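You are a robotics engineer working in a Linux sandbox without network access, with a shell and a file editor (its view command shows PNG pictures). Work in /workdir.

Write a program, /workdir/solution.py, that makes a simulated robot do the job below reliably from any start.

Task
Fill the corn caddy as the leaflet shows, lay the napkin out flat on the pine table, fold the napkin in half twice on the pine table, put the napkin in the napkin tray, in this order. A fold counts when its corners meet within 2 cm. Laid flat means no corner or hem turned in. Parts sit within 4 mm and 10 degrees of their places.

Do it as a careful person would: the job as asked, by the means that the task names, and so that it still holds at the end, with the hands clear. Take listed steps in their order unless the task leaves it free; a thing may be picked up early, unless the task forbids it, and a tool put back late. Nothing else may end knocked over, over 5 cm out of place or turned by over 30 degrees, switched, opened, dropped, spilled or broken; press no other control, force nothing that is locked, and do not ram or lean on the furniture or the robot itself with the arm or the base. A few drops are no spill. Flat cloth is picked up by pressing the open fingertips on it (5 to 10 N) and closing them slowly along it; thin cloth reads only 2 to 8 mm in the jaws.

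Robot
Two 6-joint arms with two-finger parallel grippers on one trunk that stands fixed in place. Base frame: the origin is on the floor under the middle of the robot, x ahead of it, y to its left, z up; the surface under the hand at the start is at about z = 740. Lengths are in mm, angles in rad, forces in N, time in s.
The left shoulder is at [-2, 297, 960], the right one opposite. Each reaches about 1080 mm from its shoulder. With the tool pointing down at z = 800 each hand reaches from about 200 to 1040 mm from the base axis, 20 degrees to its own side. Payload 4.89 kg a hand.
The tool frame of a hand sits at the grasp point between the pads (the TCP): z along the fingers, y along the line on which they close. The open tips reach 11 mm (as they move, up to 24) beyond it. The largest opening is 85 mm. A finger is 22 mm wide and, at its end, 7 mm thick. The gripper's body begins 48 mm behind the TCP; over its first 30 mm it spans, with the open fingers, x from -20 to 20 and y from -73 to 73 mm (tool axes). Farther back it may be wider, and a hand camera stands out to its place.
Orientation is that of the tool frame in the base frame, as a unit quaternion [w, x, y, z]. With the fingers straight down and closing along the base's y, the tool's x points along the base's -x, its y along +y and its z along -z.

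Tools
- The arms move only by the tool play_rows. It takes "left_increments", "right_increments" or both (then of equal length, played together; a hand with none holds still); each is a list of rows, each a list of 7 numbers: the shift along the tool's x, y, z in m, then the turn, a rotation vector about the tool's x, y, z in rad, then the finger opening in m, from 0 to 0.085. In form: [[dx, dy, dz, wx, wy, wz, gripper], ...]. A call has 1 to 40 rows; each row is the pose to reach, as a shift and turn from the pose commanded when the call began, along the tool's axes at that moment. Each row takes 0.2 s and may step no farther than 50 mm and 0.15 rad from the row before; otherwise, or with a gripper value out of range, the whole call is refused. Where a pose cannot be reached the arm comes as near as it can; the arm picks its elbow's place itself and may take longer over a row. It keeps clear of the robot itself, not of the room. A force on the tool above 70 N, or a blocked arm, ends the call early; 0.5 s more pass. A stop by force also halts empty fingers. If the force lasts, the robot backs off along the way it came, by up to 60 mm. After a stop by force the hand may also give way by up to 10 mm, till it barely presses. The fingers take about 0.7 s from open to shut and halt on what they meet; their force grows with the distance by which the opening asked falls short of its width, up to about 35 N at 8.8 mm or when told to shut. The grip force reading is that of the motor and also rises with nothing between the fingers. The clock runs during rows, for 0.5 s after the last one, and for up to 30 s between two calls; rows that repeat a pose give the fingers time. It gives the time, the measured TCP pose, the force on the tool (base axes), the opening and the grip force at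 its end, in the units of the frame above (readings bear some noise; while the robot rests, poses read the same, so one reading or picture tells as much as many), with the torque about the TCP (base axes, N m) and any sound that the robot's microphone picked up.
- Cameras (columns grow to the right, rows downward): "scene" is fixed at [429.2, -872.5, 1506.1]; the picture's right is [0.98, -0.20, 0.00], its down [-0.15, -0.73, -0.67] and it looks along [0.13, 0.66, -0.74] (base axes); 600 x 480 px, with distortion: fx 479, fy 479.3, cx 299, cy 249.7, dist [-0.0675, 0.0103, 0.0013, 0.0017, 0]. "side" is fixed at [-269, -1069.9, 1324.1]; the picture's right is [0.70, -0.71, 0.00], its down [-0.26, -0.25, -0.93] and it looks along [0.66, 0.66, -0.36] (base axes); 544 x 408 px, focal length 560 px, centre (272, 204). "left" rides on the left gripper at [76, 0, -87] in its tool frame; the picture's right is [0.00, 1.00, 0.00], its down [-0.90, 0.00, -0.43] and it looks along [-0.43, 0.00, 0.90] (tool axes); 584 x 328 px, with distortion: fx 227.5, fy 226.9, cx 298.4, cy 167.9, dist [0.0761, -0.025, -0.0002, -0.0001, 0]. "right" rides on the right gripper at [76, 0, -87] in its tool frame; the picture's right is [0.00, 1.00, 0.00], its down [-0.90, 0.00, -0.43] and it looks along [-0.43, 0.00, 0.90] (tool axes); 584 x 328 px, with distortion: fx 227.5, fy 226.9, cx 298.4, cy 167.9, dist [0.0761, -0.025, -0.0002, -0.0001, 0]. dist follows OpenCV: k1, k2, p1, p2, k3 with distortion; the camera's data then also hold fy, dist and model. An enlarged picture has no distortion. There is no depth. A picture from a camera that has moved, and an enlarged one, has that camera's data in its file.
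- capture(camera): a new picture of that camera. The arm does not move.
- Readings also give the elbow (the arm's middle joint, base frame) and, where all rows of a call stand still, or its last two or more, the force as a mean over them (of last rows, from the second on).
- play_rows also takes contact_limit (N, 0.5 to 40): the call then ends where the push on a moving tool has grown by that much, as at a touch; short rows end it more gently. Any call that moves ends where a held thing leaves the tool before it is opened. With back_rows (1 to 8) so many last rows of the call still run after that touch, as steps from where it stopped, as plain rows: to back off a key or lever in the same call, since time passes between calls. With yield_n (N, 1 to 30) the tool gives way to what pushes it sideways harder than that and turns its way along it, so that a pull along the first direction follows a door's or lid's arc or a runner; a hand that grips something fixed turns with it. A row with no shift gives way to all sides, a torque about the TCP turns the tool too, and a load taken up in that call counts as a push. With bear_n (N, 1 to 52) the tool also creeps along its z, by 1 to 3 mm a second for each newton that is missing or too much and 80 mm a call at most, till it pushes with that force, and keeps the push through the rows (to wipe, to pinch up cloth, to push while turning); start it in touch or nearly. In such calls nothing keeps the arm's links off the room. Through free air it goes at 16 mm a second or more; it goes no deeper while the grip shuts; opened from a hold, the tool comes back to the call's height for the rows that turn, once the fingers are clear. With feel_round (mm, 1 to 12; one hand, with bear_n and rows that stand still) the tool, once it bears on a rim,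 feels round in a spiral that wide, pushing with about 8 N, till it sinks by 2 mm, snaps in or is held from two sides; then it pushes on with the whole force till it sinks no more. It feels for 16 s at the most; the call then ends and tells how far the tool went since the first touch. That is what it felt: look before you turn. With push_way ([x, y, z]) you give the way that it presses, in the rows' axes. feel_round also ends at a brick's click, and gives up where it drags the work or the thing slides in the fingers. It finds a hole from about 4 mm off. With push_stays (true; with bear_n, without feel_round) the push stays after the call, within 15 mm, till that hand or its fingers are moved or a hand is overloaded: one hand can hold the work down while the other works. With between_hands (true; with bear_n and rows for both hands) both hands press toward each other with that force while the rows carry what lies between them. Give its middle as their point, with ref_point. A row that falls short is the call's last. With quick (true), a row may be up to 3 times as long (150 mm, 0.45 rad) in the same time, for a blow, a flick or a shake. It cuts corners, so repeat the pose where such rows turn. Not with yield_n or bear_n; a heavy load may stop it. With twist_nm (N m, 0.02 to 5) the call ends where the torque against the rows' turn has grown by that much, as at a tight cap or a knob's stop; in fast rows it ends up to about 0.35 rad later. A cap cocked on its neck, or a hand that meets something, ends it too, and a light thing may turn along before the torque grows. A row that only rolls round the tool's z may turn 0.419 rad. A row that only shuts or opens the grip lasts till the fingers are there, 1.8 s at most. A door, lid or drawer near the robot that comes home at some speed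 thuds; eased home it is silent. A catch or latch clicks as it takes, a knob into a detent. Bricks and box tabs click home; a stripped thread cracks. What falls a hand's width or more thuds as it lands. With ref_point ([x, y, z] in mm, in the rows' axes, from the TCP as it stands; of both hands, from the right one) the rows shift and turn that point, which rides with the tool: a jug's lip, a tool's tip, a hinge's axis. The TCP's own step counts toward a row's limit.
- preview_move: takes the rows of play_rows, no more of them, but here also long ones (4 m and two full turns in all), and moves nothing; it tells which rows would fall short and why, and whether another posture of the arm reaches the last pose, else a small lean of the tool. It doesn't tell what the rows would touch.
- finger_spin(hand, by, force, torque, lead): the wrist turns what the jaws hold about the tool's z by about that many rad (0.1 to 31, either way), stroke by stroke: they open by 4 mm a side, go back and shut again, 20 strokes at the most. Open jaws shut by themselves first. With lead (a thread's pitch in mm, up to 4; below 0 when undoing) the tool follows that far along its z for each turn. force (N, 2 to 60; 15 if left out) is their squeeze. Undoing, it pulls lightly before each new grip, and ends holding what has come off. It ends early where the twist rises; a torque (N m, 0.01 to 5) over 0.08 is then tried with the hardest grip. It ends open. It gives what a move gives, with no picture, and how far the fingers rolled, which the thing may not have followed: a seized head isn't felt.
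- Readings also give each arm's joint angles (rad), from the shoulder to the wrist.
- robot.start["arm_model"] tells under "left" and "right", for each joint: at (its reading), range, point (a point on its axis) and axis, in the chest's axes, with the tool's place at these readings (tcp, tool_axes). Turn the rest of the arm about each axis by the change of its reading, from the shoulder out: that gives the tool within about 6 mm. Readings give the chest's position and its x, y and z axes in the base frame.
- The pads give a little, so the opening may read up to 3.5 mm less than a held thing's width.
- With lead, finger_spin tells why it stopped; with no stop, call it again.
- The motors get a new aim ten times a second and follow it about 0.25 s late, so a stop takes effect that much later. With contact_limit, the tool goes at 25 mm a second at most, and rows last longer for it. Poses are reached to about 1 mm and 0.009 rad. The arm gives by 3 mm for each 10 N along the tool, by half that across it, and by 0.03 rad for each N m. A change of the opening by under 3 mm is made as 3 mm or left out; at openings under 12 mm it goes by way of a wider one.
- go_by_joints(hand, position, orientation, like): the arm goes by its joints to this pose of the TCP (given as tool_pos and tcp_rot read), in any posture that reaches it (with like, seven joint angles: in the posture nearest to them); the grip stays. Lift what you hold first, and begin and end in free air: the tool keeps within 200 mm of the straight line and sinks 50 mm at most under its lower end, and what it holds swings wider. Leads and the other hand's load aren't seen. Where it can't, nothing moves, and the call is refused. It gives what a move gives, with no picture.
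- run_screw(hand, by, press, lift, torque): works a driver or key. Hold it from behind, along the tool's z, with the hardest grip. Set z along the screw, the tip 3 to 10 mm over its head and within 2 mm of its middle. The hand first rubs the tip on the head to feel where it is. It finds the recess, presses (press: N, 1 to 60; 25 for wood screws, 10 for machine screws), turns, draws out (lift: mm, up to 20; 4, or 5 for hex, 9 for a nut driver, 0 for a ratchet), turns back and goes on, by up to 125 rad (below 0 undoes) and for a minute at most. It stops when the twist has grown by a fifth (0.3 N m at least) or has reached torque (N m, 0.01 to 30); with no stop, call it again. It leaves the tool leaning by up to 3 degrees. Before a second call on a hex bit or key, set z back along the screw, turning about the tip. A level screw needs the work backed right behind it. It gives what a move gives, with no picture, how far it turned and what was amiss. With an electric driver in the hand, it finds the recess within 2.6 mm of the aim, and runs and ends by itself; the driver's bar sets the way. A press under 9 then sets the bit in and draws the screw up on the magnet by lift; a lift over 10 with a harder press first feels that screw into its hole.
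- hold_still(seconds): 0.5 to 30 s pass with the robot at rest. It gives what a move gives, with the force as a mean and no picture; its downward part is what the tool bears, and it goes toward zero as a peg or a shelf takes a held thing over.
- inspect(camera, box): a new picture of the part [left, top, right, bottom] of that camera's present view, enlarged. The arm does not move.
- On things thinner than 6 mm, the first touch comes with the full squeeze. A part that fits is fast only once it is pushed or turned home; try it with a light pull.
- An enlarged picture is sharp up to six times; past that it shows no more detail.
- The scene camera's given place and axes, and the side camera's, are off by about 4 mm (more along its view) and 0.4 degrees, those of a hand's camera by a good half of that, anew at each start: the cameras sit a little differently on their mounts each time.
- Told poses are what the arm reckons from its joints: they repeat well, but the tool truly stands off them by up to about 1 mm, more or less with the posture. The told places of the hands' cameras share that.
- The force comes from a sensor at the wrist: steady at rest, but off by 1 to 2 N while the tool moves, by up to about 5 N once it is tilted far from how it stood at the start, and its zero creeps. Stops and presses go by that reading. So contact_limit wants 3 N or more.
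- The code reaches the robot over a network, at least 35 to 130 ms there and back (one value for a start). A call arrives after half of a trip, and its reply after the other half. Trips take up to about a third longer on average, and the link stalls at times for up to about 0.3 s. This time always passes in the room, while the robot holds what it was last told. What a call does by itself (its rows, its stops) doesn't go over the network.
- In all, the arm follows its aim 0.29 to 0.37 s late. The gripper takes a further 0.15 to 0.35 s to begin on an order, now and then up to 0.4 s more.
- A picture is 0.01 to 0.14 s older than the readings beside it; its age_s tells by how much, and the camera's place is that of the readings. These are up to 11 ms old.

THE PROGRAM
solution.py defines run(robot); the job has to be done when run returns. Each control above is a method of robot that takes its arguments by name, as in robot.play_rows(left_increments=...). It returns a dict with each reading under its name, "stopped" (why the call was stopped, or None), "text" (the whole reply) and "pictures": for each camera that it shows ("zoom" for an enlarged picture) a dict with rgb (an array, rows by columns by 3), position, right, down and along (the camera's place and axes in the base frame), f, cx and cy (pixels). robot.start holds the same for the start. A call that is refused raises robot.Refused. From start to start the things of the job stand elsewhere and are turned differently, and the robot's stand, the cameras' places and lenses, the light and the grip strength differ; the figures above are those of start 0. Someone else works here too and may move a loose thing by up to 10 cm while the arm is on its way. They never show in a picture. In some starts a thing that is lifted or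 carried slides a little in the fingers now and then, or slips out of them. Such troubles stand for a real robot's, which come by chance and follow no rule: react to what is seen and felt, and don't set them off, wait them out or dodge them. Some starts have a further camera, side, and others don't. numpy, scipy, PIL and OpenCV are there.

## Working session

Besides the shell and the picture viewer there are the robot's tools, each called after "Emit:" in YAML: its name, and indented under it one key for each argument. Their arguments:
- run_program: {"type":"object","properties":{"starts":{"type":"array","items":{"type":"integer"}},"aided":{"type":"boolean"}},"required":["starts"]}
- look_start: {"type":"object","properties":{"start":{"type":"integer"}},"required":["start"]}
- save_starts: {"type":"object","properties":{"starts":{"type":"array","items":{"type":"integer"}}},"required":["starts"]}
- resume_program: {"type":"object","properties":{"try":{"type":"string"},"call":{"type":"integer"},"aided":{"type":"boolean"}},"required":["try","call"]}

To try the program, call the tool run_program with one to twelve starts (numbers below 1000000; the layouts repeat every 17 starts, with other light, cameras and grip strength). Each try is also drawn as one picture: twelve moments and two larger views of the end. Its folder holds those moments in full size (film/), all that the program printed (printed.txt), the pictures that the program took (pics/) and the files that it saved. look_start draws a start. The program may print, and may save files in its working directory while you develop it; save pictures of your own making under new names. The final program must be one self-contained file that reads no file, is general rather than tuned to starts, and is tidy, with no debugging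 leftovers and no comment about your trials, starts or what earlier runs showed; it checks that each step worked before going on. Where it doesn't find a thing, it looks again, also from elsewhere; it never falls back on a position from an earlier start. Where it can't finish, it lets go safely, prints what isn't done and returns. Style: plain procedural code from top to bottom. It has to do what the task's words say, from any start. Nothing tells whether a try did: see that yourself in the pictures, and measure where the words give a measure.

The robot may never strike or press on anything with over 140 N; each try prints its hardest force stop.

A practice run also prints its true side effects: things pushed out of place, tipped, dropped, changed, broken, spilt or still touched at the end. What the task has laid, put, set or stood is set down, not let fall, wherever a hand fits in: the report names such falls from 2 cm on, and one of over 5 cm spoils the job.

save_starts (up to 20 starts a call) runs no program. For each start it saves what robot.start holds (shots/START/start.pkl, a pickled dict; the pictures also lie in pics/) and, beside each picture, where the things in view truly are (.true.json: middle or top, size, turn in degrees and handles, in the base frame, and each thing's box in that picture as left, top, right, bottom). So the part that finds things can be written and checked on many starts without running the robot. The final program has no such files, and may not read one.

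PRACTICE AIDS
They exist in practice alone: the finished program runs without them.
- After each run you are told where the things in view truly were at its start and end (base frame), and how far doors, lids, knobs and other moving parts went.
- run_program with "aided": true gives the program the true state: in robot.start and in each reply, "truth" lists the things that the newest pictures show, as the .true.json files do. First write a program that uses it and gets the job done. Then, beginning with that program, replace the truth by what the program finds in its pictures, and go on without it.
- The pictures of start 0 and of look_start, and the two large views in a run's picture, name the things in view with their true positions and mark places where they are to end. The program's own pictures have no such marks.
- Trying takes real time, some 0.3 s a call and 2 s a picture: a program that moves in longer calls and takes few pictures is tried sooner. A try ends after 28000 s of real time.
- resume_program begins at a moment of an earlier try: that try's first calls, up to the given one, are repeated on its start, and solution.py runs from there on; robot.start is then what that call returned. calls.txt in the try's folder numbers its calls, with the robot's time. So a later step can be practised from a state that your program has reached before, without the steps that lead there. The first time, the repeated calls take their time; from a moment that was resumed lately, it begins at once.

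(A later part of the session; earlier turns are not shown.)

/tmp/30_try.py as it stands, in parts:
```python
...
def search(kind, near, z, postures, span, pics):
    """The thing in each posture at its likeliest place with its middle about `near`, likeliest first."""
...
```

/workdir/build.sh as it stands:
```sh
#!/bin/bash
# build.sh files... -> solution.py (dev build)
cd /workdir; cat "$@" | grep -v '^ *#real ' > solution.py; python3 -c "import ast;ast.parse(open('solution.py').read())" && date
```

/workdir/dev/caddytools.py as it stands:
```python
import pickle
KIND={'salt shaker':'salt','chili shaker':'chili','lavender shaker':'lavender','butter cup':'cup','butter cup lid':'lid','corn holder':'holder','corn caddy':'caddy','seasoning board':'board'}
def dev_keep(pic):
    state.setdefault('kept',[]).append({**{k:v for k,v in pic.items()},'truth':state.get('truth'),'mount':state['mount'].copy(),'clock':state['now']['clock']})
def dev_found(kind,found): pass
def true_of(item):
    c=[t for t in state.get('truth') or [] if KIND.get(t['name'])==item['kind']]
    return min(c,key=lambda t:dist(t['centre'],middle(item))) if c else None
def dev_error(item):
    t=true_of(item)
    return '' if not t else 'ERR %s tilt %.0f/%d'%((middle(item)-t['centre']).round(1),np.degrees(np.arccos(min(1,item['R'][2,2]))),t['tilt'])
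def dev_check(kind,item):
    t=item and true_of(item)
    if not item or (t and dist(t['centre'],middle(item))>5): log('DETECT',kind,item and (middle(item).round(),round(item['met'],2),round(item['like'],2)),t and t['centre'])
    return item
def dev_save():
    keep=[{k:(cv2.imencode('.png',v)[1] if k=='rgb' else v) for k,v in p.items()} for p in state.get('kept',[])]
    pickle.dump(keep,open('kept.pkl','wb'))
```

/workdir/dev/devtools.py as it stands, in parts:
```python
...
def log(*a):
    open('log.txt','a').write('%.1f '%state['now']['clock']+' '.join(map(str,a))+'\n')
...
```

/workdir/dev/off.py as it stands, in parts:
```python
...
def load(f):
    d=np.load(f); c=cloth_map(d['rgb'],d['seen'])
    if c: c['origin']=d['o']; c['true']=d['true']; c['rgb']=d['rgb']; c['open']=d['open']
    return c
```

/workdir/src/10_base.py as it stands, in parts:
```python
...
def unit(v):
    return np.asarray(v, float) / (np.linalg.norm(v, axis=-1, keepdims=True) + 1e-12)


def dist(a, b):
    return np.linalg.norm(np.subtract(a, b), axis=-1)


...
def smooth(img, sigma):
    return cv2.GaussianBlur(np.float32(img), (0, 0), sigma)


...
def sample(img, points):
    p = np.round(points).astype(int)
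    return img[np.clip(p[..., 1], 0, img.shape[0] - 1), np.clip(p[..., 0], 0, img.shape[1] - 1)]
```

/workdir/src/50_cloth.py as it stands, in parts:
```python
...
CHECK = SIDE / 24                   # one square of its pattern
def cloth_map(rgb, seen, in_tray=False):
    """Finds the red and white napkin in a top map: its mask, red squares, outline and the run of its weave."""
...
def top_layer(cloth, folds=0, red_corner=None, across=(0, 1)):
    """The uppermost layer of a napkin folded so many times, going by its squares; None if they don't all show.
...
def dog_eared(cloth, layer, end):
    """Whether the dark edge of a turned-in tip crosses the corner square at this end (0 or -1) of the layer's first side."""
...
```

```bash
cd /workdir && for s in 6 13 3 12; do echo "== $s"; grep -E "VIEW|gap|ears|slope|faces|RESULT|FOLD|TRAY" runs/059_start$s/log.txt | awk '/FOLD1/{p=1} p{print} /RESULT|PASS/{p=0}' | cut -c1-170 | grep -vE "^[0-9.]+ VIEW [0-9]+=0\.[3-9]" | tail -42 | head -60; done 2>&1 | cut -c1-150 | head -150
```

```text
== 6
150.8 FOLD1
175.8 ears False False -5.6
175.8 gap [2. 9.] [8. 6.]
175.8 FOLD2
194.7 slope 39
202.2 faces [[344,52,772],[344,-89,772]] [2.0, 2.0] [[-20,79,38],[321,91,1],[322,87,1],[-18,75,36]] 898
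211.8 VIEW 10=0.25   Q8 [[-1,4,4],[1,0,1],[1,-4,3],[-2,0,3]] real 944
211.8 ears False -3.0
211.8 gap [ 5. -2.  4.  3.  4.  9.]
211.8 TRAY
230.9 faces [[348,78,773],[346,-56,773]] [2.8, 3.2] [[151,-76,4],[149,-81,1],[144,-82,3],[148,-78,4]] 1018
242.8 VIEW 11=0.25   Q9 [[0,2,7],[-3,1,11],[3,-4,7],[1,0,7]] real 1147
242.8 ears False -3.5969
242.8 gap [ 6. -1.  4.  4.  5. 11.]
242.8 RESULT None Q9 [[0,2,7],[-3,1,11],[3,-4,7],[1,0,7]]
416.4 FOLD1
441.3 ears False False -3.1969
441.3 gap [4. 0.] [4. 2.]
441.3 FOLD2
451.1 slope 39
458.7 faces [[344,56,772],[344,-91,771]] [2.0, 2.0] [[334,84,1],[-8,54,22],[-14,84,30],[331,84,4]] 2271
467.5 VIEW 21=0.25   Q33 [[3,7,1],[-7,-21,16],[2,8,7],[2,6,2]] real 2323
467.5 ears False -4.3938
467.5 gap [ 8. -2.  4.  1.  7. 10.]
467.5 TRAY
482.6 faces [[347,59,774],[346,-75,773]] [2.8, 3.2] [[152,-86,1],[123,-76,17],[152,-85,7],[151,-85,2]] 2415
494.2 VIEW 22=0.25   Q9 [[2,1,15],[-2,4,7],[0,-3,7],[0,-3,10]] real 2500
494.2 ears False -3.0
494.2 gap [ 6.  2.  5.  5.  6. 16.]
494.2 RESULT None Q9 [[2,1,15],[-2,4,7],[0,-3,7],[0,-3,10]]
== 13
126.1 FOLD2
137.5 slope 32
146.0 faces [[254,16,774],[254,-129,773]] [2.1, 2.1] [[333,87,1],[-7,86,24],[-12,86,34],[328,87,2]] 550
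154.6 VIEW 7=0.24   Q13 [[3,0,1],[-8,0,7],[3,1,7],[1,-1,2]] real 601
154.6 ears False -6.5906997
154.6 gap [ 5. -5.  4.  3.  7. 10.]
154.6 TRAY
172.9 faces [[253,21,774],[253,-114,774]] [2.8, 2.8] [[152,-80,1],[152,-68,6],[153,-79,6],[151,-78,2]] 700
184.7 VIEW 8=0.25   Q9 [[0,-2,12],[0,6,7],[0,-3,7],[0,-2,9]] real 799
184.7 ears False -2.1969
184.7 gap [ 4.  1.  4.  3.  5. 12.]
184.7 RESULT None Q9 [[0,-2,12],[0,6,7],[0,-3,7],[0,-2,9]]
308.0 FOLD1
333.1 ears False False -4.3938
333.1 gap [2. 4.] [8. 8.]
333.1 FOLD2
343.7 slope 32
352.2 faces [[253,16,773],[254,-126,774]] [2.1, 2.1] [[328,85,4],[-9,89,27],[-8,56,24],[320,84,3]] 1537
361.1 VIEW 17=0.25   Q30 [[8,2,1],[-1,9,3],[-7,-12,23],[-1,1,1]] real 1592
361.1 ears True -3.5969
361.1 gap [ 9. -2.  4.  5.  8. 13.]
363.4 VIEW 18=0.26   Q30 [[8,2,1],[-1,9,3],[-7,-12,23],[-1,1,1]] real 1596
391.2 VIEW 19=0.27    real 1723
479.6 faces [[253,72,773],[253,-220,775]] [1.8, 0.0] [[-13,161,35],[224,189,10],[351,-94,22],[74,-130,12]] 2272
533.0 faces [[254,77,773],[252,-225,776]] [1.8, 0.0] [[-2,156,18],[323,163,1],[343,-173,1],[3,-181,12]] 2456
597.0 faces [[254,73,773],[253,-222,776]] [1.8, 1.8] [[-5,169,22],[309,159,1],[318,-172,1],[-8,-172,27]] 2670
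622.1 faces [[254,74,774],[252,-223,776]] [1.8, 2.1] [[328,154,1],[-2,167,17],[9,-160,23],[303,-194,1]] 2762
642.8 FOLD1
661.0 ears False False -3.5969
661.0 gap [3. 2.] [3. 5.]
661.0 FOLD2
671.5 slope 32
680.1 faces [[253,14,773],[254,-130,773]] [2.1, 2.1] [[-13,84,34],[322,88,9],[321,79,13],[-10,86,28]] 2965
688.7 VIEW 33=0.25   Q15 [[4,4,9],[2,-2,9],[2,-6,8],[-8,4,15]] real 3007
688.7 ears False -9.5907
688.7 gap [12. -8.  1.  6. 11. 14.]
688.7 TRAY
703.7 faces [[253,27,773],[253,-108,773]] [2.8, 2.8] [[152,-78,8],[147,-79,8],[145,-78,7],[152,-66,13]] 3078
715.4 VIEW 34=0.25   Q9 [[-2,-2,8],[1,-3,11],[3,1,11],[-2,5,7]] real 3158
715.4 ears False -1.4
715.4 gap [ 4.  1.  3.  2.  5. 11.]
715.4 RESULT None Q9 [[-2,-2,8],[1,-3,11],[3,1,11],[-2,5,7]]
== 3
205.4 FOLD1
231.1 ears False False -3.1969
231.1 gap [2. 2.] [3. 6.]
231.1 FOLD2
242.7 slope 39
251.1 faces [[346,21,772],[347,-126,772]] [2.0, 1.6] [[336,88,1],[332,87,2],[-5,87,19],[-6,87,20]] 1102
259.8 VIEW 10=0.25   Q15 [[8,-2,1],[5,-2,2],[-6,2,2],[-7,0,3]] real 1146
259.8 ears False -10.7876
259.8 gap [ 14. -10.   3.   4.  14.  16.]
261.6 VIEW 11=0.26   Q15 [[8,-2,1],[5,-2,2],[-6,2,2],[-7,0,3]] real 1148
390.7 faces [[349,64,774],[349,-212,775]] [2.0, 1.6] [[194,183,13],[201,-152,2],[-10,-160,31],[2,139,11]] 1760
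435.7 faces [[348,80,773],[347,-223,775]] [1.6, 1.6] [[0,171,15],[-6,-169,24],[334,-179,1],[312,149,1]] 1891
459.2 FOLD1
487.8 ears False False -8.7876
487.8 gap [16.  6.] [11.  8.]
545.5 faces [[348,79,773],[347,-223,776]] [1.6, 1.6] [[214,174,5],[-11,163,33],[-9,-180,27],[202,-155,13]] 2415
568.9 FOLD1
593.3 ears False False -4.9968996
593.3 gap [2. 2.] [3. 5.]
593.3 FOLD2
604.1 slope 39
612.5 faces [[346,18,772],[345,-125,771]] [2.0, 2.0] [[-7,85,23],[329,83,11],[332,83,1],[-8,84,23]] 2668
621.2 VIEW 27=0.25   Q22 [[-2,1,11],[4,0,10],[6,0,1],[-7,-2,19]] real 2727
621.2 ears False -9.7876
621.2 gap [10. -4.  2. -1. 10. 10.]
621.2 TRAY
639.5 faces [[349,22,772],[349,-112,774]] [2.9, 2.9] [[150,-73,10],[151,-79,8],[151,-80,1],[148,-68,18]] 2826
652.2 VIEW 28=0.25   Q10 [[1,1,7],[-1,-3,7],[0,-2,16],[0,3,7]] real 2928
652.2 ears False -3.5969
652.2 gap [ 2. -2.  1.  2.  5.  5.]
652.2 RESULT None Q10 [[1,1,7],[-1,-3,7],[0,-2,16],[0,3,7]]
== 12
141.8 FOLD2
151.6 slope 39
159.2 faces [[346,12,772],[346,-135,771]] [2.2, 2.2] [[335,84,1],[-13,82,28],[-16,82,33],[330,83,2]] 646
167.9 VIEW 7=0.25   Q8 [[1,2,1],[-3,-2,6],[3,-2,7],[-1,0,2]] real 703
167.9 ears False -5.6
167.9 gap [ 5. -3.  5.  1.  6.  9.]
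167.9 TRAY
185.9 faces [[348,10,774],[349,-125,773]] [2.9, 2.9] [[154,-79,1],[150,-73,6],[150,-80,7],[152,-77,2]] 809
198.6 VIEW 8=0.25   Q9 [[-6,1,9],[4,1,7],[2,-3,7],[0,0,9]] real 892
198.6 ears False -1.0
198.6 gap [ 5.  2.  3.  5.  5. 14.]
198.6 RESULT None Q9 [[-6,1,9],[4,1,7],[2,-3,7],[0,0,9]]
293.9 FOLD1
320.0 ears False False -4.2
320.0 gap [4. 2.] [4. 4.]
320.0 FOLD2
331.2 slope 39
339.6 faces [[346,10,772],[346,-135,772]] [2.2, 2.2] [[-12,83,27],[329,86,2],[331,86,1],[-12,82,27]] 1479
349.3 VIEW 16=0.24   Q4 [[-2,1,3],[0,0,2],[2,0,1],[0,-2,3]] real 1537
349.3 ears False -10.7876
349.3 gap [ 6. -7.  2.  1.  5.  7.]
349.3 TRAY
363.9 faces [[348,20,773],[348,-114,773]] [2.5, 2.9] [[151,-76,2],[151,-78,2],[151,-80,1],[149,-75,4]] 1625
376.4 VIEW 17=0.24   Q5 [[0,0,8],[0,-2,8],[-2,0,9],[2,2,7]] real 1735
376.4 ears False -6.0
376.4 gap [ 2. -1.  2.  3.  5.  6.]
376.4 RESULT None Q5 [[0,0,8],[0,-2,8],[-2,0,9],[2,2,7]]
564.2 FOLD1
589.9 ears False False -3.5969
589.9 gap [4. 4.] [3. 4.]
589.9 FOLD2
600.4 slope 39
608.1 faces [[346,9,772],[346,-134,772]] [2.2, 1.4] [[7,82,6],[-6,83,19],[331,70,1],[326,71,7]] 2857
617.7 VIEW 28=0.25   Q23 [[-11,2,3],[-4,-1,20],[9,-1,1],[6,-1,5]] real 2911
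617.7 ears False -8.7876
617.7 gap [14. -7.  1.  5. 14. 15.]
617.7 TRAY
632.1 faces [[348,6,773],[349,-128,773]] [2.5, 2.9] [[151,-61,3],[149,-67,19],[150,-82,1],[150,-78,5]] 2984
644.8 VIEW 29=0.25   Q13 [[0,1,7],[0,8,7],[0,-5,9],[0,-3,8]] real 3056
644.8 ears False -3.5969
644.8 gap [2. 1. 2. 2. 4. 8.]
644.8 RESULT None Q13 [[0,1,7],[0,8,7],[0,-5,9],[0,-3,8]]
```

```bash
cd /workdir && grep -vE "zero|pinch 0|lifted" runs/059_start10/log.txt | cut -c1-200 | sed -n 20,110p
```

```text
181.9 stopped play_rows stopped in row 2 (right hand): the force on the tool changed by as much as was asked; the commanded pose now lies on the row's line, as far along as the tool got
193.1 VIEW 6=0.45    real 1031
193.1 PASS (array([ 1. , -0.2]), False, False)
213.1 stopped play_rows stopped in row 1 (left hand): the force on the tool changed by as much as was asked; the commanded pose now lies on the row's line, as far along as the tool got
223.3 VIEW 7=0.56    real 1192
223.3 PASS (array([0., 1.]), False, False)
243.4 stopped play_rows stopped in row 1 (left hand): the force on the tool changed by as much as was asked; the commanded pose now lies on the row's line, as far along as the tool got
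254.5 VIEW 8=0.64    real 1333
254.5 TURN False
254.5 splay {'left': (0, 0), 'right': (0, 21)}
265.1 under [[279,17,738],[278,-219,741]] [85.2, 85.2] [[182,143,13],[157,-78,22],[-52,-108,1],[-49,145,-3]] 1364
268.9 faces [[254,17,773],[252,-219,776]] [1.6, 1.9] [[209,144,14],[183,-78,22],[-4,-111,22],[-8,143,27]] 1377
280.8 VIEW 9=0.85    real 1430
280.8 PASS (array([-0., -1.]), True, False)
308.1 VIEW 10=0.81    real 1543
308.1 TURN False
308.1 splay {'left': (0, 0), 'right': (0, 28)}
318.5 under [[278,52,739],[278,-251,740]] [84.9, 85.2] [[296,177,10],[-49,171,-12],[-50,-185,3],[297,-168,8]] 1579
322.4 faces [[254,52,773],[252,-252,775]] [1.6, 1.6] [[321,177,10],[-11,162,32],[-12,-177,34],[322,-168,8]] 1598
334.1 VIEW 11=0.98 (0.97) f13/12 z [1,12,1,6] real 1656
334.1 PASS (array([-0., -1.]), True, False)
349.7 stopped play_rows stopped in row 12 (right hand): the held thing left the tool; the commanded pose is now the measured one
349.7 LOST [[250,49,1097],[240,-256,1095]] [1.9, 0.0]
363.5 VIEW 12=0.31    real 1765
363.5 PASS (array([-0.1, -1. ]), False, True)
393.3 VIEW 13=0.41    real 1957
393.3 PASS (array([ 0.7, -0.7]), False, False)
413.1 stopped play_rows stopped in row 1 (left hand): the force on the tool changed by as much as was asked; the commanded pose now lies on the row's line, as far along as the tool got
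425.1 VIEW 14=0.83    real 2136
425.1 TURN False
425.1 splay {'left': (0, 0), 'right': (0, 28)}
436.1 under [[279,45,738],[277,-245,741]] [84.9, 85.2] [[176,-142,11],[-40,-178,12],[-54,171,-2],[258,134,6]] 2182
439.9 faces [[253,46,773],[252,-245,775]] [1.6, 1.6] [[201,-143,11],[9,-174,24],[-11,164,31],[283,133,6]] 2198
451.6 VIEW 15=0.97 (0.96) f6/15 z [0,1,2,11] real 2250
451.6 PASS (array([0.1, 1. ]), True, False)
482.8 VIEW 16=0.79    real 2375
482.8 PASS (array([ 1. , -0.1]), True, False)
509.8 VIEW 17=0.77    real 2479
509.8 TURN False
509.8 splay {'left': (0, 0), 'right': (0, 28)}
520.4 under [[279,45,739],[278,-243,740]] [85.2, 84.9] [[-51,176,0],[-32,-173,1],[214,-165,2],[170,168,2]] 2518
524.3 faces [[254,44,774],[252,-244,775]] [1.6, 0.0] [[-6,174,25],[-7,-171,1],[239,-164,2],[195,169,2]] 2536
524.3 LOST [[254,44,774],[252,-244,775]] [1.6, 0.0]
530.4 VIEW 18=0.78    real 2555
530.4 PASS (array([1., 0.]), True, False)
545.1 stopped play_rows stopped in row 7 (right hand): the force on the tool passed its limit at 70 N (the readings are from after the stop); the commanded pose is now the measured one
546.7 pinch 1 [[300,59,766],[306,-260,766]] [1.9, 0.0]
557.6 pinch 2 [[299,60,769],[310,-256,765]] [1.9, 0.0]
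565.5 stopped play_rows stopped in row 9 (right hand): the force on the tool passed its limit at 70 N (the readings are from after the stop); the commanded pose is now the measured one
567.2 pinch 3 [[300,59,769],[312,-252,765]] [1.9, 0.0]
567.2 LOST [[300,59,769],[312,-252,765]] [1.9, 0.0]
573.9 VIEW 19=0.73    real 2741
573.9 TURN False
573.9 FETCH left [294.  48.]
591.5 pinch [[294,48,802],[453,-415,1050]] [1.9, 85.2]
593.9 LOST [[294,49,1120],[453,-415,1050]] [1.9, 85.2]
605.2 VIEW 20=0.25    real 2870
605.2 PASS (array([-0., -1.]), False, True)
627.8 stopped play_rows stopped in row 2 (right hand): the force on the tool changed by as much as was asked; the commanded pose now lies on the row's line, as far along as the tool got
638.4 VIEW 21=0.34    real 3047
638.4 RESULT the napkin is not laid flat, folded or put in its tray 
```

```bash
cd /workdir && cat src/50_cloth.py && cat > /tmp/q.py <<'E'
import numpy as np,cv2,sys
ims=[]
for s,k in [(6,19),(6,21),(13,15),(13,17),(3,27),(12,28),(13,33),(11,9)]:
    d=np.load(f'/workdir/runs/059_start{s}/map{k:02d}.npz'); t=d['true']; o=d['o']
    dd=np.linalg.norm(t[:,None]-t[None],axis=-1)+np.eye(4)*999
    near=np.where(dd<70,dd,0).max(1); c=t[near.argmax()][:2]-o
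    x,y=np.round(c).astype(int); im=np.pad(d['rgb'],((60,60),(60,60),(0,0)))[y:y+120,x:x+120]
    im=cv2.resize(im,None,fx=3,fy=3,interpolation=cv2.INTER_CUBIC).copy()
    for p in t:
        q=((p[:2]-o-(x,y)+60)*3).astype(int); cv2.circle(im,tuple(map(int,q)),3,(0,0,255),-1); cv2.putText(im,str(int(p[2]-740)),(int(q[0])+4,int(q[1])),0,0.45,(0,0,255),1)
    cv2.putText(im,f'{s}:{k}',(5,20),0,0.7,(0,0,0),2); ims.append(im)
cv2.imwrite('/workdir/v/m.png',np.vstack([np.hstack(ims[:4]),np.hstack(ims[4:])])[...,::-1])
E
python3 /tmp/q.py
```

```text
# ---------------------------------------------------------------- seeing the napkin

SIDE = 355.0                        # the napkin's side
CHECK = SIDE / 24                   # one square of its pattern


def cloth_map(rgb, seen, in_tray=False):
    """Finds the red and white napkin in a top map: its mask, red squares, outline and the run of its weave."""
    L = np.log(smooth(rgb, 1.2) + 4)
    bg, rg = L[..., 2] - L[..., 1], L[..., 0] - L[..., 1]
    lit = seen & (L[..., 0] > np.percentile(L[..., 0][seen], 70) - 0.6)
    wood = lit & (bg < np.percentile(bg[lit], 45))
    tint = bg + 1.3 * rg
    tint -= np.median(tint[wood])
    red = seen & (tint > 0.6) & (cv2.morphologyEx(tint, cv2.MORPH_TOPHAT, np.ones((25, 25))) > 0.5)
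    peaks = red & (tint == cv2.dilate(tint, disc(7)))
    labels = cv2.connectedComponents(np.uint8(grow(red, 17)))[1]
    votes = np.bincount(labels[peaks], minlength=2)
    if votes.max() < 8:
        return None
    red &= labels == votes.argmax()
    level = np.median(tint[peaks & red])
    bright = L[..., 0] > local_mean(L[..., 0], red, 15) - 0.5
    sure = seen & grow(red, 24) & bright & (tint > 0.24 * level)
    sure = cv2.morphologyEx(np.uint8(sure), cv2.MORPH_OPEN, disc(2)) > 0
    inner = ndimage.binary_fill_holes(~grow(~grow(sure, 10), 11))
    bare = seen & ~grow(sure, 14) & (np.abs(tint) < 0.2) & bright
    hi, lo = local_mean(bg, sure & ~red, 14), local_mean(bg, bare, 14)
    pale = seen & grow(sure, 17) & bright & (bg > (hi + lo) / 2) & (bg > lo + 0.06)
    sheen = (bg < np.median(bg[sure]) - 0.13) & (tint < 0.4 * level) & in_tray
    mask = ndimage.binary_fill_holes((pale | inner | (sure & (tint > 0.4 * level))) & ~sheen)
    n, labels, stats, _ = cv2.connectedComponentsWithStats(cv2.morphologyEx(np.uint8(mask), cv2.MORPH_OPEN, disc(3)))
    if n < 2:
        return None
    mask = np.uint8(labels == 1 + stats[1:, 4].argmax())
    inside = ~grow(mask == 0, 2)
    shade = np.exp(-rg)
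    gy, gx = np.gradient(smooth((shade - local_mean(shade, inside, 15)) * inside, 3.5))
    saddle = (np.gradient(gx, axis=1) - np.gradient(gy, axis=0) + 2j * np.gradient(gx, axis=0)) * ~grow(mask == 0, 7)
    return {'mask': mask, 'red': (tint > 0.62 * level) & (mask > 0), 'outline': outline_of(mask),
            'weave': saddle * saddle / (np.abs(saddle) + 1e-9), 'share': mask.sum() / SIDE ** 2,
            'middle': np.array(ndimage.center_of_mass(mask))[::-1], 'cut': (grow(mask, 3) & ~seen).any(),
            'light': np.log(smooth(rgb[..., 0], 0.6) + 4)}


def outline_of(mask):
    """The outline at even steps of 2 mm, with the inside on its left."""
    P = max(cv2.findContours(mask, cv2.RETR_EXTERNAL, cv2.CHAIN_APPROX_NONE)[0], key=len)[:, 0].astype(float)
    if cv2.contourArea(P.astype(np.float32), True) < 0:
        P = P[::-1]
    P = ndimage.gaussian_filter1d(np.vstack([P, P[:1]]), 1.0, axis=0, mode='wrap')
    along = np.r_[0, np.cumsum(dist(P[1:], P[:-1]))]
    at = np.arange(0, along[-1], 2.0)
    return np.c_[np.interp(at, along, P[:, 0]), np.interp(at, along, P[:, 1])]


def hems(cloth):
    """Straight stretches of the outline that run with the weave, best first: (score, one end, other end, fit)."""
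    P = cloth['outline']
    along = np.roll(P, -6, 0) - np.roll(P, 6, 0)
    along /= np.linalg.norm(along, axis=1, keepdims=True) + 1e-9
    band = P[:, None] + np.arange(8, 24, 3)[None, :, None] * left_of(along)[:, None]
    weave = ndimage.gaussian_filter1d(sample(cloth['weave'], band).sum(1), 6, mode='wrap')
    skew = np.degrees(np.abs(np.angle(weave * np.exp(-4j * np.arctan2(along[:, 1], along[:, 0]))))) / 4
    good = np.clip((17 - skew) / 8, -1, 1)
    ends = {int(dist(P, v).argmin()) for v in cv2.approxPolyDP(P.astype(np.float32)[:, None], 3, True)[:, 0]}
    found = []
    for i in ends:
        for j in ends:
            length, run = dist(P[i], P[j]), np.arange(i, j + (j < i) * len(P) + 1) % len(P)
            if length < 120 or 2 * len(run) > min(1.13 * length, SIDE + 25):
                continue
            if (along[run[6:-6]] @ unit(P[j] - P[i])).min() > 0.72:
                fit = good[run[5:-5]].mean()
                found.append((2 * len(run) * fit, P[i], P[j], fit))
    return sorted(found, key=lambda hem: -hem[0])


def tips(cloth):
    """The pointed places of the outline and how pointed they are."""
    round_ = disc(35).astype(np.float32)
    sharp = 1 - sample(cv2.filter2D(np.float32(cloth['mask']), -1, round_ / round_.sum()), cloth['outline'])
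    peak = (sharp == ndimage.maximum_filter1d(sharp, 27, mode='wrap')) & (sharp > 0.55)
    return cloth['outline'][peak], sharp[peak]


def red_grid(cloth):
    """The red squares that hang together as one grid: their columns and rows, and their middles."""
    core = cv2.erode(np.uint8(cloth['red']), np.ones((3, 3)))
    _, _, stats, middles = cv2.connectedComponentsWithStats(core, connectivity=4)
    middles = middles[1:][(stats[1:, 4] > 12) & (stats[1:, 4] < 400)]
    if len(middles) < 9:
        return np.zeros((1, 2), int), np.zeros((1, 2))
    u = towards(np.degrees(np.angle(cloth['weave'].sum())) / 4) * 2 * CHECK
    first = int(dist(middles, middles.mean(0)).argmin())
    found, used, todo = {(0, 0): middles[first]}, {first}, [((0, 0), np.array([u, left_of(u)]))]
    for key, steps in todo:
        for axis, sign in ((0, 1), (0, -1), (1, 1), (1, -1)):
            beside = (key[0] + sign * (axis == 0), key[1] + sign * (axis == 1))
            off = dist(middles, found[key] + sign * steps[axis])
            k = int(off.argmin())
            if beside not in found and k not in used and off[k] <= 9:
                new = steps.copy()
                new[axis] = (steps[axis] + sign * (middles[k] - found[key])) / 2
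                found[beside] = middles[k]
                used.add(k)
                todo.append((beside, new))
    keys = np.array(list(found))
    return keys - keys.min(0), np.array(list(found.values()))


def on_cloth(known, seen, wanted):
    """Where the cloth's own points `wanted` lie, going by the nearby points `known` that are `seen`."""
    places = []
    for point in np.reshape(wanted, (-1, 2)):
        r = dist(known, point)
        weight = np.exp((r.min() - r) / 22)[:, None]
        places.append(np.linalg.lstsq(np.c_[np.ones(len(r)), known - point] * weight, seen * weight, rcond=None)[0][0])
    return np.array(places)


def top_layer(cloth, folds=0, red_corner=None, across=(0, 1)):
    """The uppermost layer of a napkin folded so many times, going by its squares; None if they don't all show.

    Gives its rim side by side, anticlockwise from the side that faces `across`, and how far the whole napkin stands out
    beyond each point of it (below 0 where cloth is missing). One corner of a layer is red: knowing which tells it from those beneath.
    """
    keys, seen = red_grid(cloth)
    extent = keys.max(0) + 1
    count = np.array([[12, 12], [6, 12], [6, 6]][folds])[np.argsort(np.argsort(extent))]
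    if (np.abs(extent - count) > (folds > 0)).any():
        return None
    to_checks = np.linalg.lstsq(np.c_[seen, np.ones(len(seen))], 2.0 * keys, rcond=None)[0]
    centring = count - 0.5 - np.percentile(cloth['outline'] @ to_checks[:2] + to_checks[2], [12, 88], axis=0).mean(0)
    odd = np.round(centring) % 2 if red_corner is None else 1.0 * (red_corner @ to_checks[:2] > 0)
    known, size = (2 * (keys + np.round((centring - odd) / 2)) + odd + 0.5) * CHECK, 2 * count * CHECK
    whole = ((known > CHECK) & (known < size - CHECK)).all(1)
    if whole.sum() < 0.9 * (count - 1).prod():
        return None
    s = np.linspace(0, 1, 25)
    edge = np.vstack([np.c_[s, 0 * s], np.c_[0 * s + 1, s], np.c_[s[::-1], 0 * s + 1], np.c_[0 * s, s[::-1]]])
    rim = on_cloth(known[whole], seen[whole], edge * size).reshape(4, -1, 2)
    rim = np.roll(rim, -np.argmax(rim[:, 12] @ across), 0)
    depth = cv2.distanceTransform(cloth['mask'], cv2.DIST_L2, 5) - cv2.distanceTransform(1 - cloth['mask'], cv2.DIST_L2, 5)
    drawn = cv2.fillPoly(np.ones_like(cloth['mask']), [np.int32(np.round(rim.reshape(-1, 2)))], 0)
    return {'rim': rim + cloth['origin'], 'excess': sample(depth, rim), 'red_corner': np.sign(to_checks[:2] @ (2 * odd - 1)),
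            'beyond': sample(cv2.distanceTransform(drawn, cv2.DIST_L2, 5), cloth['outline']).max()}


def dog_eared(cloth, layer, end):
    """Whether the dark edge of a turned-in tip crosses the corner square at this end (0 or -1) of the layer's first side."""
    rim = layer['rim']
    sides = unit((rim[[0, 3], [3, -4]] if end == 0 else rim[[0, 1], [-4, 3]]) - rim[0, end])
    inward = np.linspace(0.25, 0.8, 12)[:, None]
    across = np.linspace(-0.7, 0.7, 9) * np.minimum(inward - 0.15, 0.85 - inward)
    points = rim[0, end] - cloth['origin'] + CHECK * np.dstack([inward + across, inward - across]) @ sides
    light = ndimage.map_coordinates(cloth['light'], points.T[::-1], order=1).mean(0)
    return (np.minimum(np.maximum.accumulate(light), np.maximum.accumulate(light[::-1])[::-1]) - light).max() > 0.07


def box_of(cloth):
    """The corners of the four straight sides that fit the outline."""
    P = cloth['outline']
    box = cv2.boxPoints(cv2.minAreaRect(P.astype(np.float32))).astype(float)
    normals, offsets = [], []
    for a, b in zip(box, np.roll(box, -1, 0)):
        along, off = (P - a) @ unit(b - a), np.abs((P - a) @ left_of(unit(b - a)))
        side = P[(along > 15) & (along < dist(a, b) - 15) & (off < 35)]
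        line = cv2.fitLine(np.float32(side if len(side) > 8 else [a, b]), cv2.DIST_HUBER, 0, 0.01, 0.01).ravel()
        normals.append(left_of(line[:2]))
        offsets.append(left_of(line[:2]) @ line[2:])
    return np.array([np.linalg.lstsq(np.array([normals[k - 1], normals[k]]), [offsets[k - 1], offsets[k]], rcond=None)[0]
                     for k in range(4)])
```

View /workdir/v/m.png

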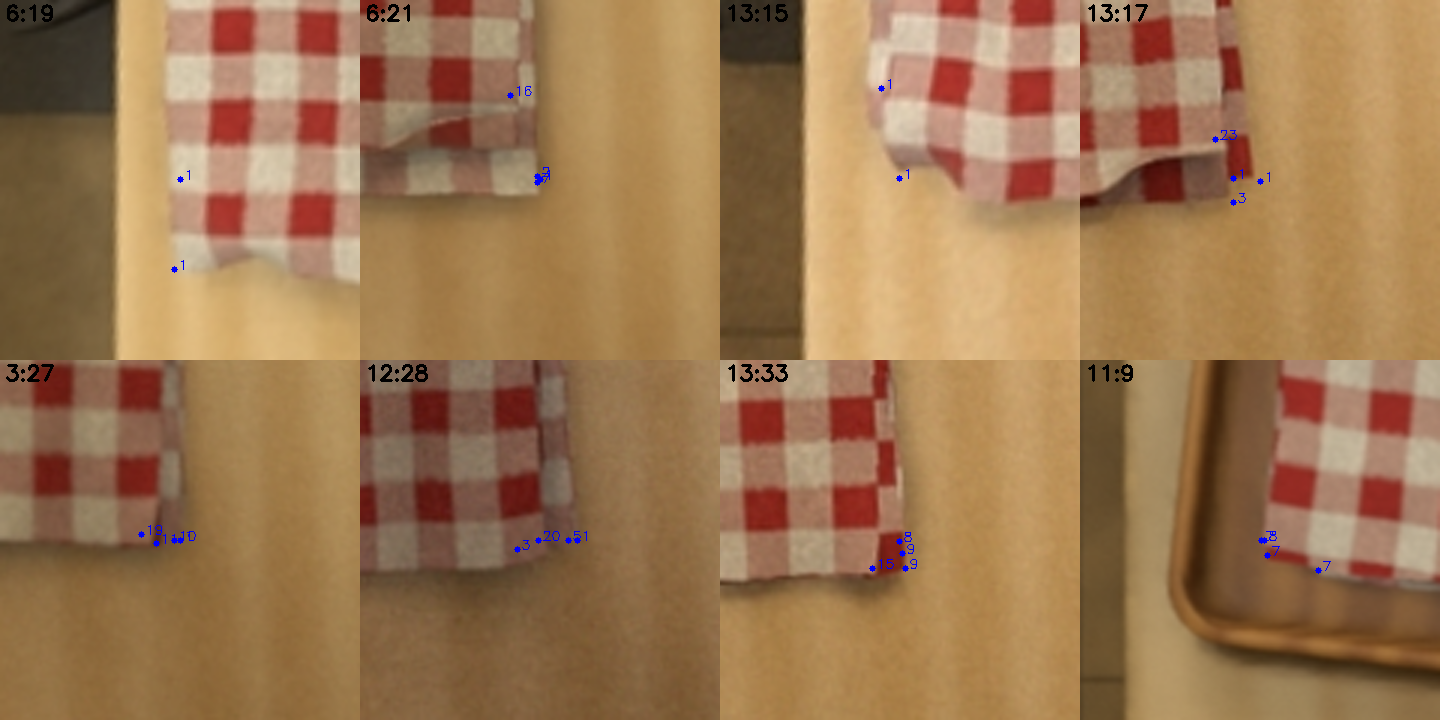

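```bash
cd /workdir && cat > /tmp/t.py <<'E'
import glob,re,numpy as np
for run in ('057','059'):
  for d in sorted(glob.glob(f'runs/{run}_start*')):
    L=open(d+'/log.txt').read().split('\n'); ov=sl=fa=None; sl=32
    for l in L:
        r=l.partition(' ')[2]
        if r.startswith('FOLD2'): ov=None; fa=None
        if r.startswith('overhang'): ov=r[9:]
        if r.startswith('slope'): sl=r[6:]
        if r.startswith('faces') and ov and not fa: fa=r
        if r.startswith('LOST'): fa=None
        if r.startswith('VIEW') and fa and ov:
            m=re.search(r'(Q\d+) (\S+)',r)
            if m:
                k=np.array(eval(m.group(2))); f=np.array(eval(fa.split()[4])); near=f[:,0]<100
                w=' '.join(fa.split()[2:4])
                print(run,d.split('start')[1].rjust(2),sl,ov,w,'bite',f[near][:,0],'z',f[near][:,2],'far',f[~near][:,0],m.group(1),'dx',k[near][:,0]-k[~near][:,0].mean(),'dy',k[near][:,1]-k[~near][:,1].mean(),'z',k[near][:,2])
            ov=fa=None
E
python3 /tmp/t.py
```

```text
057  0 32 [15. 16.] [2.0, 2.0] bite [-11 -11] z [32 31] far [316 330] Q8 dx [2.5 0.5] dy [0. 0.] z [11 12]
057 10 32 [16. 19.] [1.9, 1.9] bite [-6 -8] z [22 25] far [329 329] Q19 dx [-16.  -8.] dy [0. 0.] z [12  5]
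057 10 32 [15. 14.] [1.9, 1.9] bite [-11 -12] z [29 33] far [326 325] Q9 dx [-3. -1.] dy [-4.5 -1.5] z [7 6]
057 12 32 [16. 19.] [2.2, 2.2] bite [-14 -16] z [33 38] far [322 325] Q13 dx [3. 9.] dy [-2.5 -7.5] z [7 3]
057 12 32 [16. 17.] [2.2, 2.2] bite [-13 -14] z [34 34] far [325 320] Q16 dx [4. 4.] dy [-8.5 -5.5] z [11 15]
057 13 32 [18. 14.] [2.1, 2.1] bite [-12 -13] z [31 35] far [330 327] Q11 dx [-9.5 -4.5] dy [-0.5 -0.5] z [5 3]
057 14 32 [17. 18.] [2.0, 2.0] bite [-6 -5] z [24 22] far [328 320] Q19 dx [-10.5 -14.5] dy [4. 4.] z [3 8]
057 14 32 [15. 17.] [2.0, 2.0] bite [-6 -3] z [22 17] far [322 331] Q21 dx [ -6.5 -12.5] dy [ -2.5 -10.5] z [11 12]
057 16 32 [14. 16.] [2.0, 2.0] bite [-9 -7] z [25 24] far [331 329] Q12 dx [-6. -7.] dy [8. 8.] z [3 2]
057  2 32 [17. 19.] [2.0, 2.0] bite [-17 -18] z [39 40] far [318 314] Q17 dx [10.  7.] dy [ -7. -13.] z [11  9]
057  3 32 [17. 18.] [2.0, 2.0] bite [-12 -12] z [31 31] far [333 328] Q7 dx [-2. -3.] dy [-1.  0.] z [5 7]
057  7 32 [13. 16.] [2.0, 2.0] bite [-12 -11] z [32 31] far [327 330] Q10 dx [4. 5.] dy [-3. -1.] z [9 2]
057  8 32 [16. 17.] [2.0, 2.0] bite [-9 -1] z [29 17] far [328 331] Q16 dx [ 1.5 -2.5] dy [-5. -8.] z [16  2]
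059  0 39 [17. 18.] [2.4, 2.0] bite [-9 -8] z [24 23] far [320 319] Q8 dx [-2.5 -3.5] dy [0. 1.] z [9 8]
059 12 39 [18. 18.] [2.2, 2.2] bite [-13 -16] z [28 33] far [335 330] Q8 dx [-3.  3.] dy [-3. -3.] z [6 7]
059 12 39 [18. 18.] [2.2, 2.2] bite [-12 -12] z [27 27] far [329 331] Q4 dx [-3. -1.] dy [ 1. -2.] z [3 3]
059 12 39 [15. 20.] [2.2, 1.4] bite [ 7 -6] z [ 6 19] far [331 326] Q23 dx [-18.5 -11.5] dy [3. 0.] z [ 3 20]
059 13 32 [16. 17.] [2.1, 2.1] bite [ -7 -12] z [24 34] far [333 328] Q13 dx [-10.   1.] dy [0.5 1.5] z [7 7]
059 13 32 [13. 18.] [2.1, 2.1] bite [-9 -8] z [27 24] far [328 320] Q30 dx [ -4.5 -10.5] dy [  7.5 -13.5] z [ 3 23]
059 13 32 [18. 16.] [2.1, 2.1] bite [-13 -10] z [34 28] far [322 321] Q15 dx [  2. -10.] dy [8. 8.] z [ 9 15]
059 14 32 [13. 17.] [2.0, 2.0] bite [-10  -9] z [31 27] far [329 324] Q16 dx [ 2. -2.] dy [4. 4.] z [ 3 16]
059 16 39 [16. 17.] [2.0, 2.0] bite [-13  -7] z [29 20] far [326 333] Q14 dx [ -2. -11.] dy [0.5 0.5] z [5 5]
059  2 39 [15. 17.] [2.0, 2.0] bite [-11 -10] z [27 24] far [329 329] Q13 dx [ -8. -10.] dy [4. 3.] z [9 9]
059  2 39 [16. 17.] [2.0, 2.0] bite [-14 -12] z [30 27] far [327 333] Q15 dx [-3. -8.] dy [5. 7.] z [8 8]
059  3 39 [16. 15.] [2.0, 1.6] bite [-5 -6] z [19 20] far [336 332] Q15 dx [-12.5 -13.5] dy [4. 2.] z [2 3]
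059  3 39 [15. 19.] [2.0, 2.0] bite [-7 -8] z [23 23] far [329 332] Q22 dx [ -7. -12.] dy [ 1. -2.] z [11 19]
059  6 39 [19. 20.] [2.0, 2.0] bite [-20 -18] z [38 36] far [321 322] Q8 dx [-2. -3.] dy [6. 2.] z [4 3]
059  6 39 [17. 18.] [2.0, 2.0] bite [ -8 -14] z [22 30] far [334 331] Q33 dx [-9.5 -0.5] dy [-27.5   1.5] z [16  7]
059  7 39 [16. 13.] [2.0, 2.0] bite [-19 -12] z [37 27] far [326 332] Q13 dx [ 4. -9.] dy [-3.5 -1.5] z [6 5]
059  8 39 [15. 14.] [2.0, 2.0] bite [-10  -9] z [26 26] far [328 332] Q9 dx [-7. -5.] dy [-1. -2.] z [5 4]
```

```bash
cd /workdir && python3 - <<'E'
p='src/50_cloth.py'; s=open(p).read()
s=s.replace("""            'light': np.log(smooth(rgb[..., 0], 0.6) + 4)}""","""            'light': np.log(smooth(rgb[..., 0], 0.6) + 4), 'tint': tint / level}""")
s=s.replace('''def box_of(cloth):''','''def off_pattern(cloth, layer, end):
    """How far the colours along both hems at that corner differ from those two squares in, as when a layer beneath shows."""
    rim = layer['rim']
    sides = unit((rim[[0, 3], [4, -5]] if end == 0 else rim[[0, 1], [-5, 4]]) - rim[0, end])
    outer = np.array([(0.7, 0.7), (1.5, 0.7)])
    tints = [sample(cloth['tint'], rim[0, end] - cloth['origin'] + CHECK * squares @ order)
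             for order in (sides, sides[::-1]) for squares in (outer, outer + 2)]
    return max(np.abs(tints[0] - tints[1]).min(), np.abs(tints[2] - tints[3]).min())


def box_of(cloth):''')
open(p,'w').write(s)
E
./build.sh src/*.py dev/devtools.py dev/caddytools.py dev/n2.py; cat > /tmp/t2.py <<'E'
import sys,glob,re,numpy as np
sys.path.insert(0,'/workdir'); import solution as S
from multiprocessing import Pool
def one(a):
    f,q=a; d=np.load(f); c=S.cloth_map(d['rgb'],d['seen'],d['true'][:,2].min()>745)
    if not c: return
    c['origin']=d['o']; t=d['true']; best=None
    m=t[:,:2].mean(0)-c['middle']-c['origin']
    out=[]
    for rc in ((1,1),(1,-1),(-1,1),(-1,-1)):
        L=S.top_layer(c,2,np.array(rc),(0,np.sign(m[1])))
        if L: out.append((np.abs(L['excess']).mean()+L['beyond']/4,rc,L))
    if not out: return
    _,rc,L=min(out,key=lambda x:x[0]); end=0 if S.dist(L['rim'][0,0],t[0,:2])<80 else -1
    return round(float(S.off_pattern(c,L,end)),2),f[5:],q,bool(S.dog_eared(c,L,end)),round(float(L['beyond']))
jobs=[]
for run in ('053','057','059'):
  for d in sorted(glob.glob(f'runs/{run}_start*')):
    last=None
    for l in open(d+'/log.txt'):
        m=re.search(r'VIEW (\d+)=.*(Q\d+ \S+)',l)
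        if m and m.group(2)!=last: last=m.group(2); jobs.append((d+'/map%02d.npz'%int(m.group(1)),last))
with Pool(8) as p: R=[r for r in p.map(one,jobs) if r]
for r in sorted(R)[::-1][:26]: print(*r)
print(len(R)); 
for r in sorted(R)[::-1][26:]:
    if int(r[2].split()[0][1:])>20: print('low',*r)
E
nproc; time python3 /tmp/t2.py
```

```text
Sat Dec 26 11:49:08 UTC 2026
2
0.65 059_start3/map10.npz Q15 [[8,-2,1],[5,-2,2],[-6,2,2],[-7,0,3]] False 7
0.3 057_start14/map18.npz Q19 [[10,0,1],[3,-4,11],[-4,2,3],[-8,2,8]] False 7
0.22 057_start10/map10.npz Q19 [[6,-1,3],[-10,0,12],[-2,0,5],[6,1,5]] False 11
0.19 057_start13/map09.npz Q11 [[4,1,1],[-6,0,5],[-1,0,3],[3,0,2]] False 10
0.16 053_start41/map18.npz Q31 [[4,-8,7],[15,14,8],[-11,-2,9],[-7,-3,7]] False 13
0.11 059_start13/map17.npz Q30 [[8,2,1],[-1,9,3],[-7,-12,23],[-1,1,1]] True 8
0.08 057_start12/map30.npz Q15 [[-2,-3,12],[0,-2,7],[-2,0,7],[4,5,20]] False 8
0.06 059_start3/map27.npz Q22 [[-2,1,11],[4,0,10],[6,0,1],[-7,-2,19]] False 10
0.06 057_start14/map30.npz Q21 [[-2,1,11],[2,5,13],[7,2,1],[-8,-7,12]] False 15
0.06 053_start41/map17.npz Q30 [[6,-1,10],[-18,-10,4],[7,6,1],[4,4,8]] True 11
0.05 059_start7/map13.npz Q13 [[5,-2,6],[-1,2,2],[3,1,1],[-8,0,5]] False 11
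0.05 057_start7/map10.npz Q10 [[2,-2,9],[-3,2,1],[-1,0,2],[3,0,2]] False 5
0.04 053_start43/map07.npz Q13 [[5,2,1],[-3,1,11],[-4,-4,7],[1,0,2]] False 8
0.04 053_start35/map13.npz Q30 [[4,6,1],[3,8,1],[9,-2,2],[-17,-12,14]] True 8
0.03 059_start6/map21.npz Q33 [[3,7,1],[-7,-21,16],[2,8,7],[2,6,2]] False 7
0.03 059_start12/map28.npz Q23 [[-11,2,3],[-4,-1,20],[9,-1,1],[6,-1,5]] False 14
0.03 059_start12/map16.npz Q4 [[-2,1,3],[0,0,2],[2,0,1],[0,-2,3]] False 5
0.03 057_start12/map29.npz Q16 [[0,4,5],[2,-5,11],[2,-2,15],[-4,3,1]] False 4
0.02 059_start8/map09.npz Q9 [[-4,0,5],[0,1,1],[6,1,4],[-2,-1,4]] False 9
0.02 059_start13/map07.npz Q13 [[3,0,1],[-8,0,7],[3,1,7],[1,-1,2]] False 7
0.02 059_start12/map07.npz Q8 [[1,2,1],[-3,-2,6],[3,-2,7],[-1,0,2]] False 6
0.02 057_start3/map10.npz Q7 [[2,0,1],[0,0,2],[-1,-1,5],[-2,0,7]] False 5
0.02 057_start10/map18.npz Q9 [[-2,-3,7],[0,0,6],[2,0,5],[0,3,1]] False 7
0.02 057_start0/map23.npz Q8 [[2,0,11],[-4,0,9],[3,0,5],[0,0,12]] False 8
0.02 053_start49/map12.npz Q8 [[-3,1,4],[-1,-1,4],[3,-3,1],[2,2,2]] False 9
0.02 053_start38/map15.npz Q8 [[4,3,9],[-2,0,7],[-1,-3,8],[-1,-1,8]] False 5
76
low 0.01 059_start11/map26.npz Q26 [[-4,-5,17],[-6,-4,17],[-6,-1,7],[14,9,7]] False 10
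low 0.01 059_start11/map09.npz Q21 [[-4,1,7],[-6,-4,7],[14,6,7],[-4,-4,8]] False 8
low 0.01 053_start39/map19.npz Q26 [[0,4,5],[4,2,5],[10,-6,8],[-14,0,11]] False 8
low 0.01 053_start38/map07.npz Q24 [[0,1,1],[-8,8,2],[11,-6,1],[-4,-3,8]] False 14
real	0m7.862s
user	0m14.735s
sys	0m0.459s
```

```bash
cd /workdir && cat > /tmp/t3.py <<'E'
import sys,numpy as np,cv2
sys.path.insert(0,'/workdir'); import solution as S
ims=[]
for f in ('059_start6/map21','059_start13/map17','059_start6/map19'):
    d=np.load(f'runs/{f}.npz'); c=S.cloth_map(d['rgb'],d['seen']); c['origin']=d['o']
    im=cv2.resize(d['rgb'],None,fx=2,fy=2); t=d['true']
    for rc,col in zip(((1,1),(1,-1),(-1,1),(-1,-1)),((255,0,0),(0,160,0),(0,0,255),(0,0,0))):
        L=S.top_layer(c,2 if 'map19' not in f else 1,np.array(rc))
        if L:
            print(f,rc,np.abs(L['excess']).mean().round(1),L['beyond'],S.off_pattern(c,L,0))
            if np.abs(L['excess']).mean()<4: cv2.polylines(im,[np.int32((L['rim'].reshape(-1,2)-d['o'])*2)],True,col,1)
    m=(c['middle']*2).astype(int); ims.append(np.pad(im,((300,300),(300,300),(0,0)))[m[1]+70:m[1]+530,m[0]+70-(150 if 'map19' in f else 0):m[0]+530-(150 if 'map19' in f else 0)])
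cv2.imwrite('v/m.png',np.hstack(ims)[...,::-1])
E
python3 /tmp/t3.py
```

```text
059_start6/map21 (1, 1) 7.6 15.0 0.08445884
059_start6/map21 (-1, 1) 2.7 7.0 0.027169913
059_start13/map17 (1, 1) 12.9 23.972095 0.76972574
059_start13/map17 (1, -1) 7.7 21.0 0.6115516
059_start13/map17 (-1, 1) 8.5 19.0 0.10306795
059_start13/map17 (-1, -1) 3.0 8.0 0.109360345
059_start6/map19 (1, 1) 8.7 16.0 0.20155758
059_start6/map19 (1, -1) 2.0 4.0 0.016957998
059_start6/map19 (-1, 1) 14.2 18.996897 0.2342575
059_start6/map19 (-1, -1) 7.7 15.0 0.04900678
```

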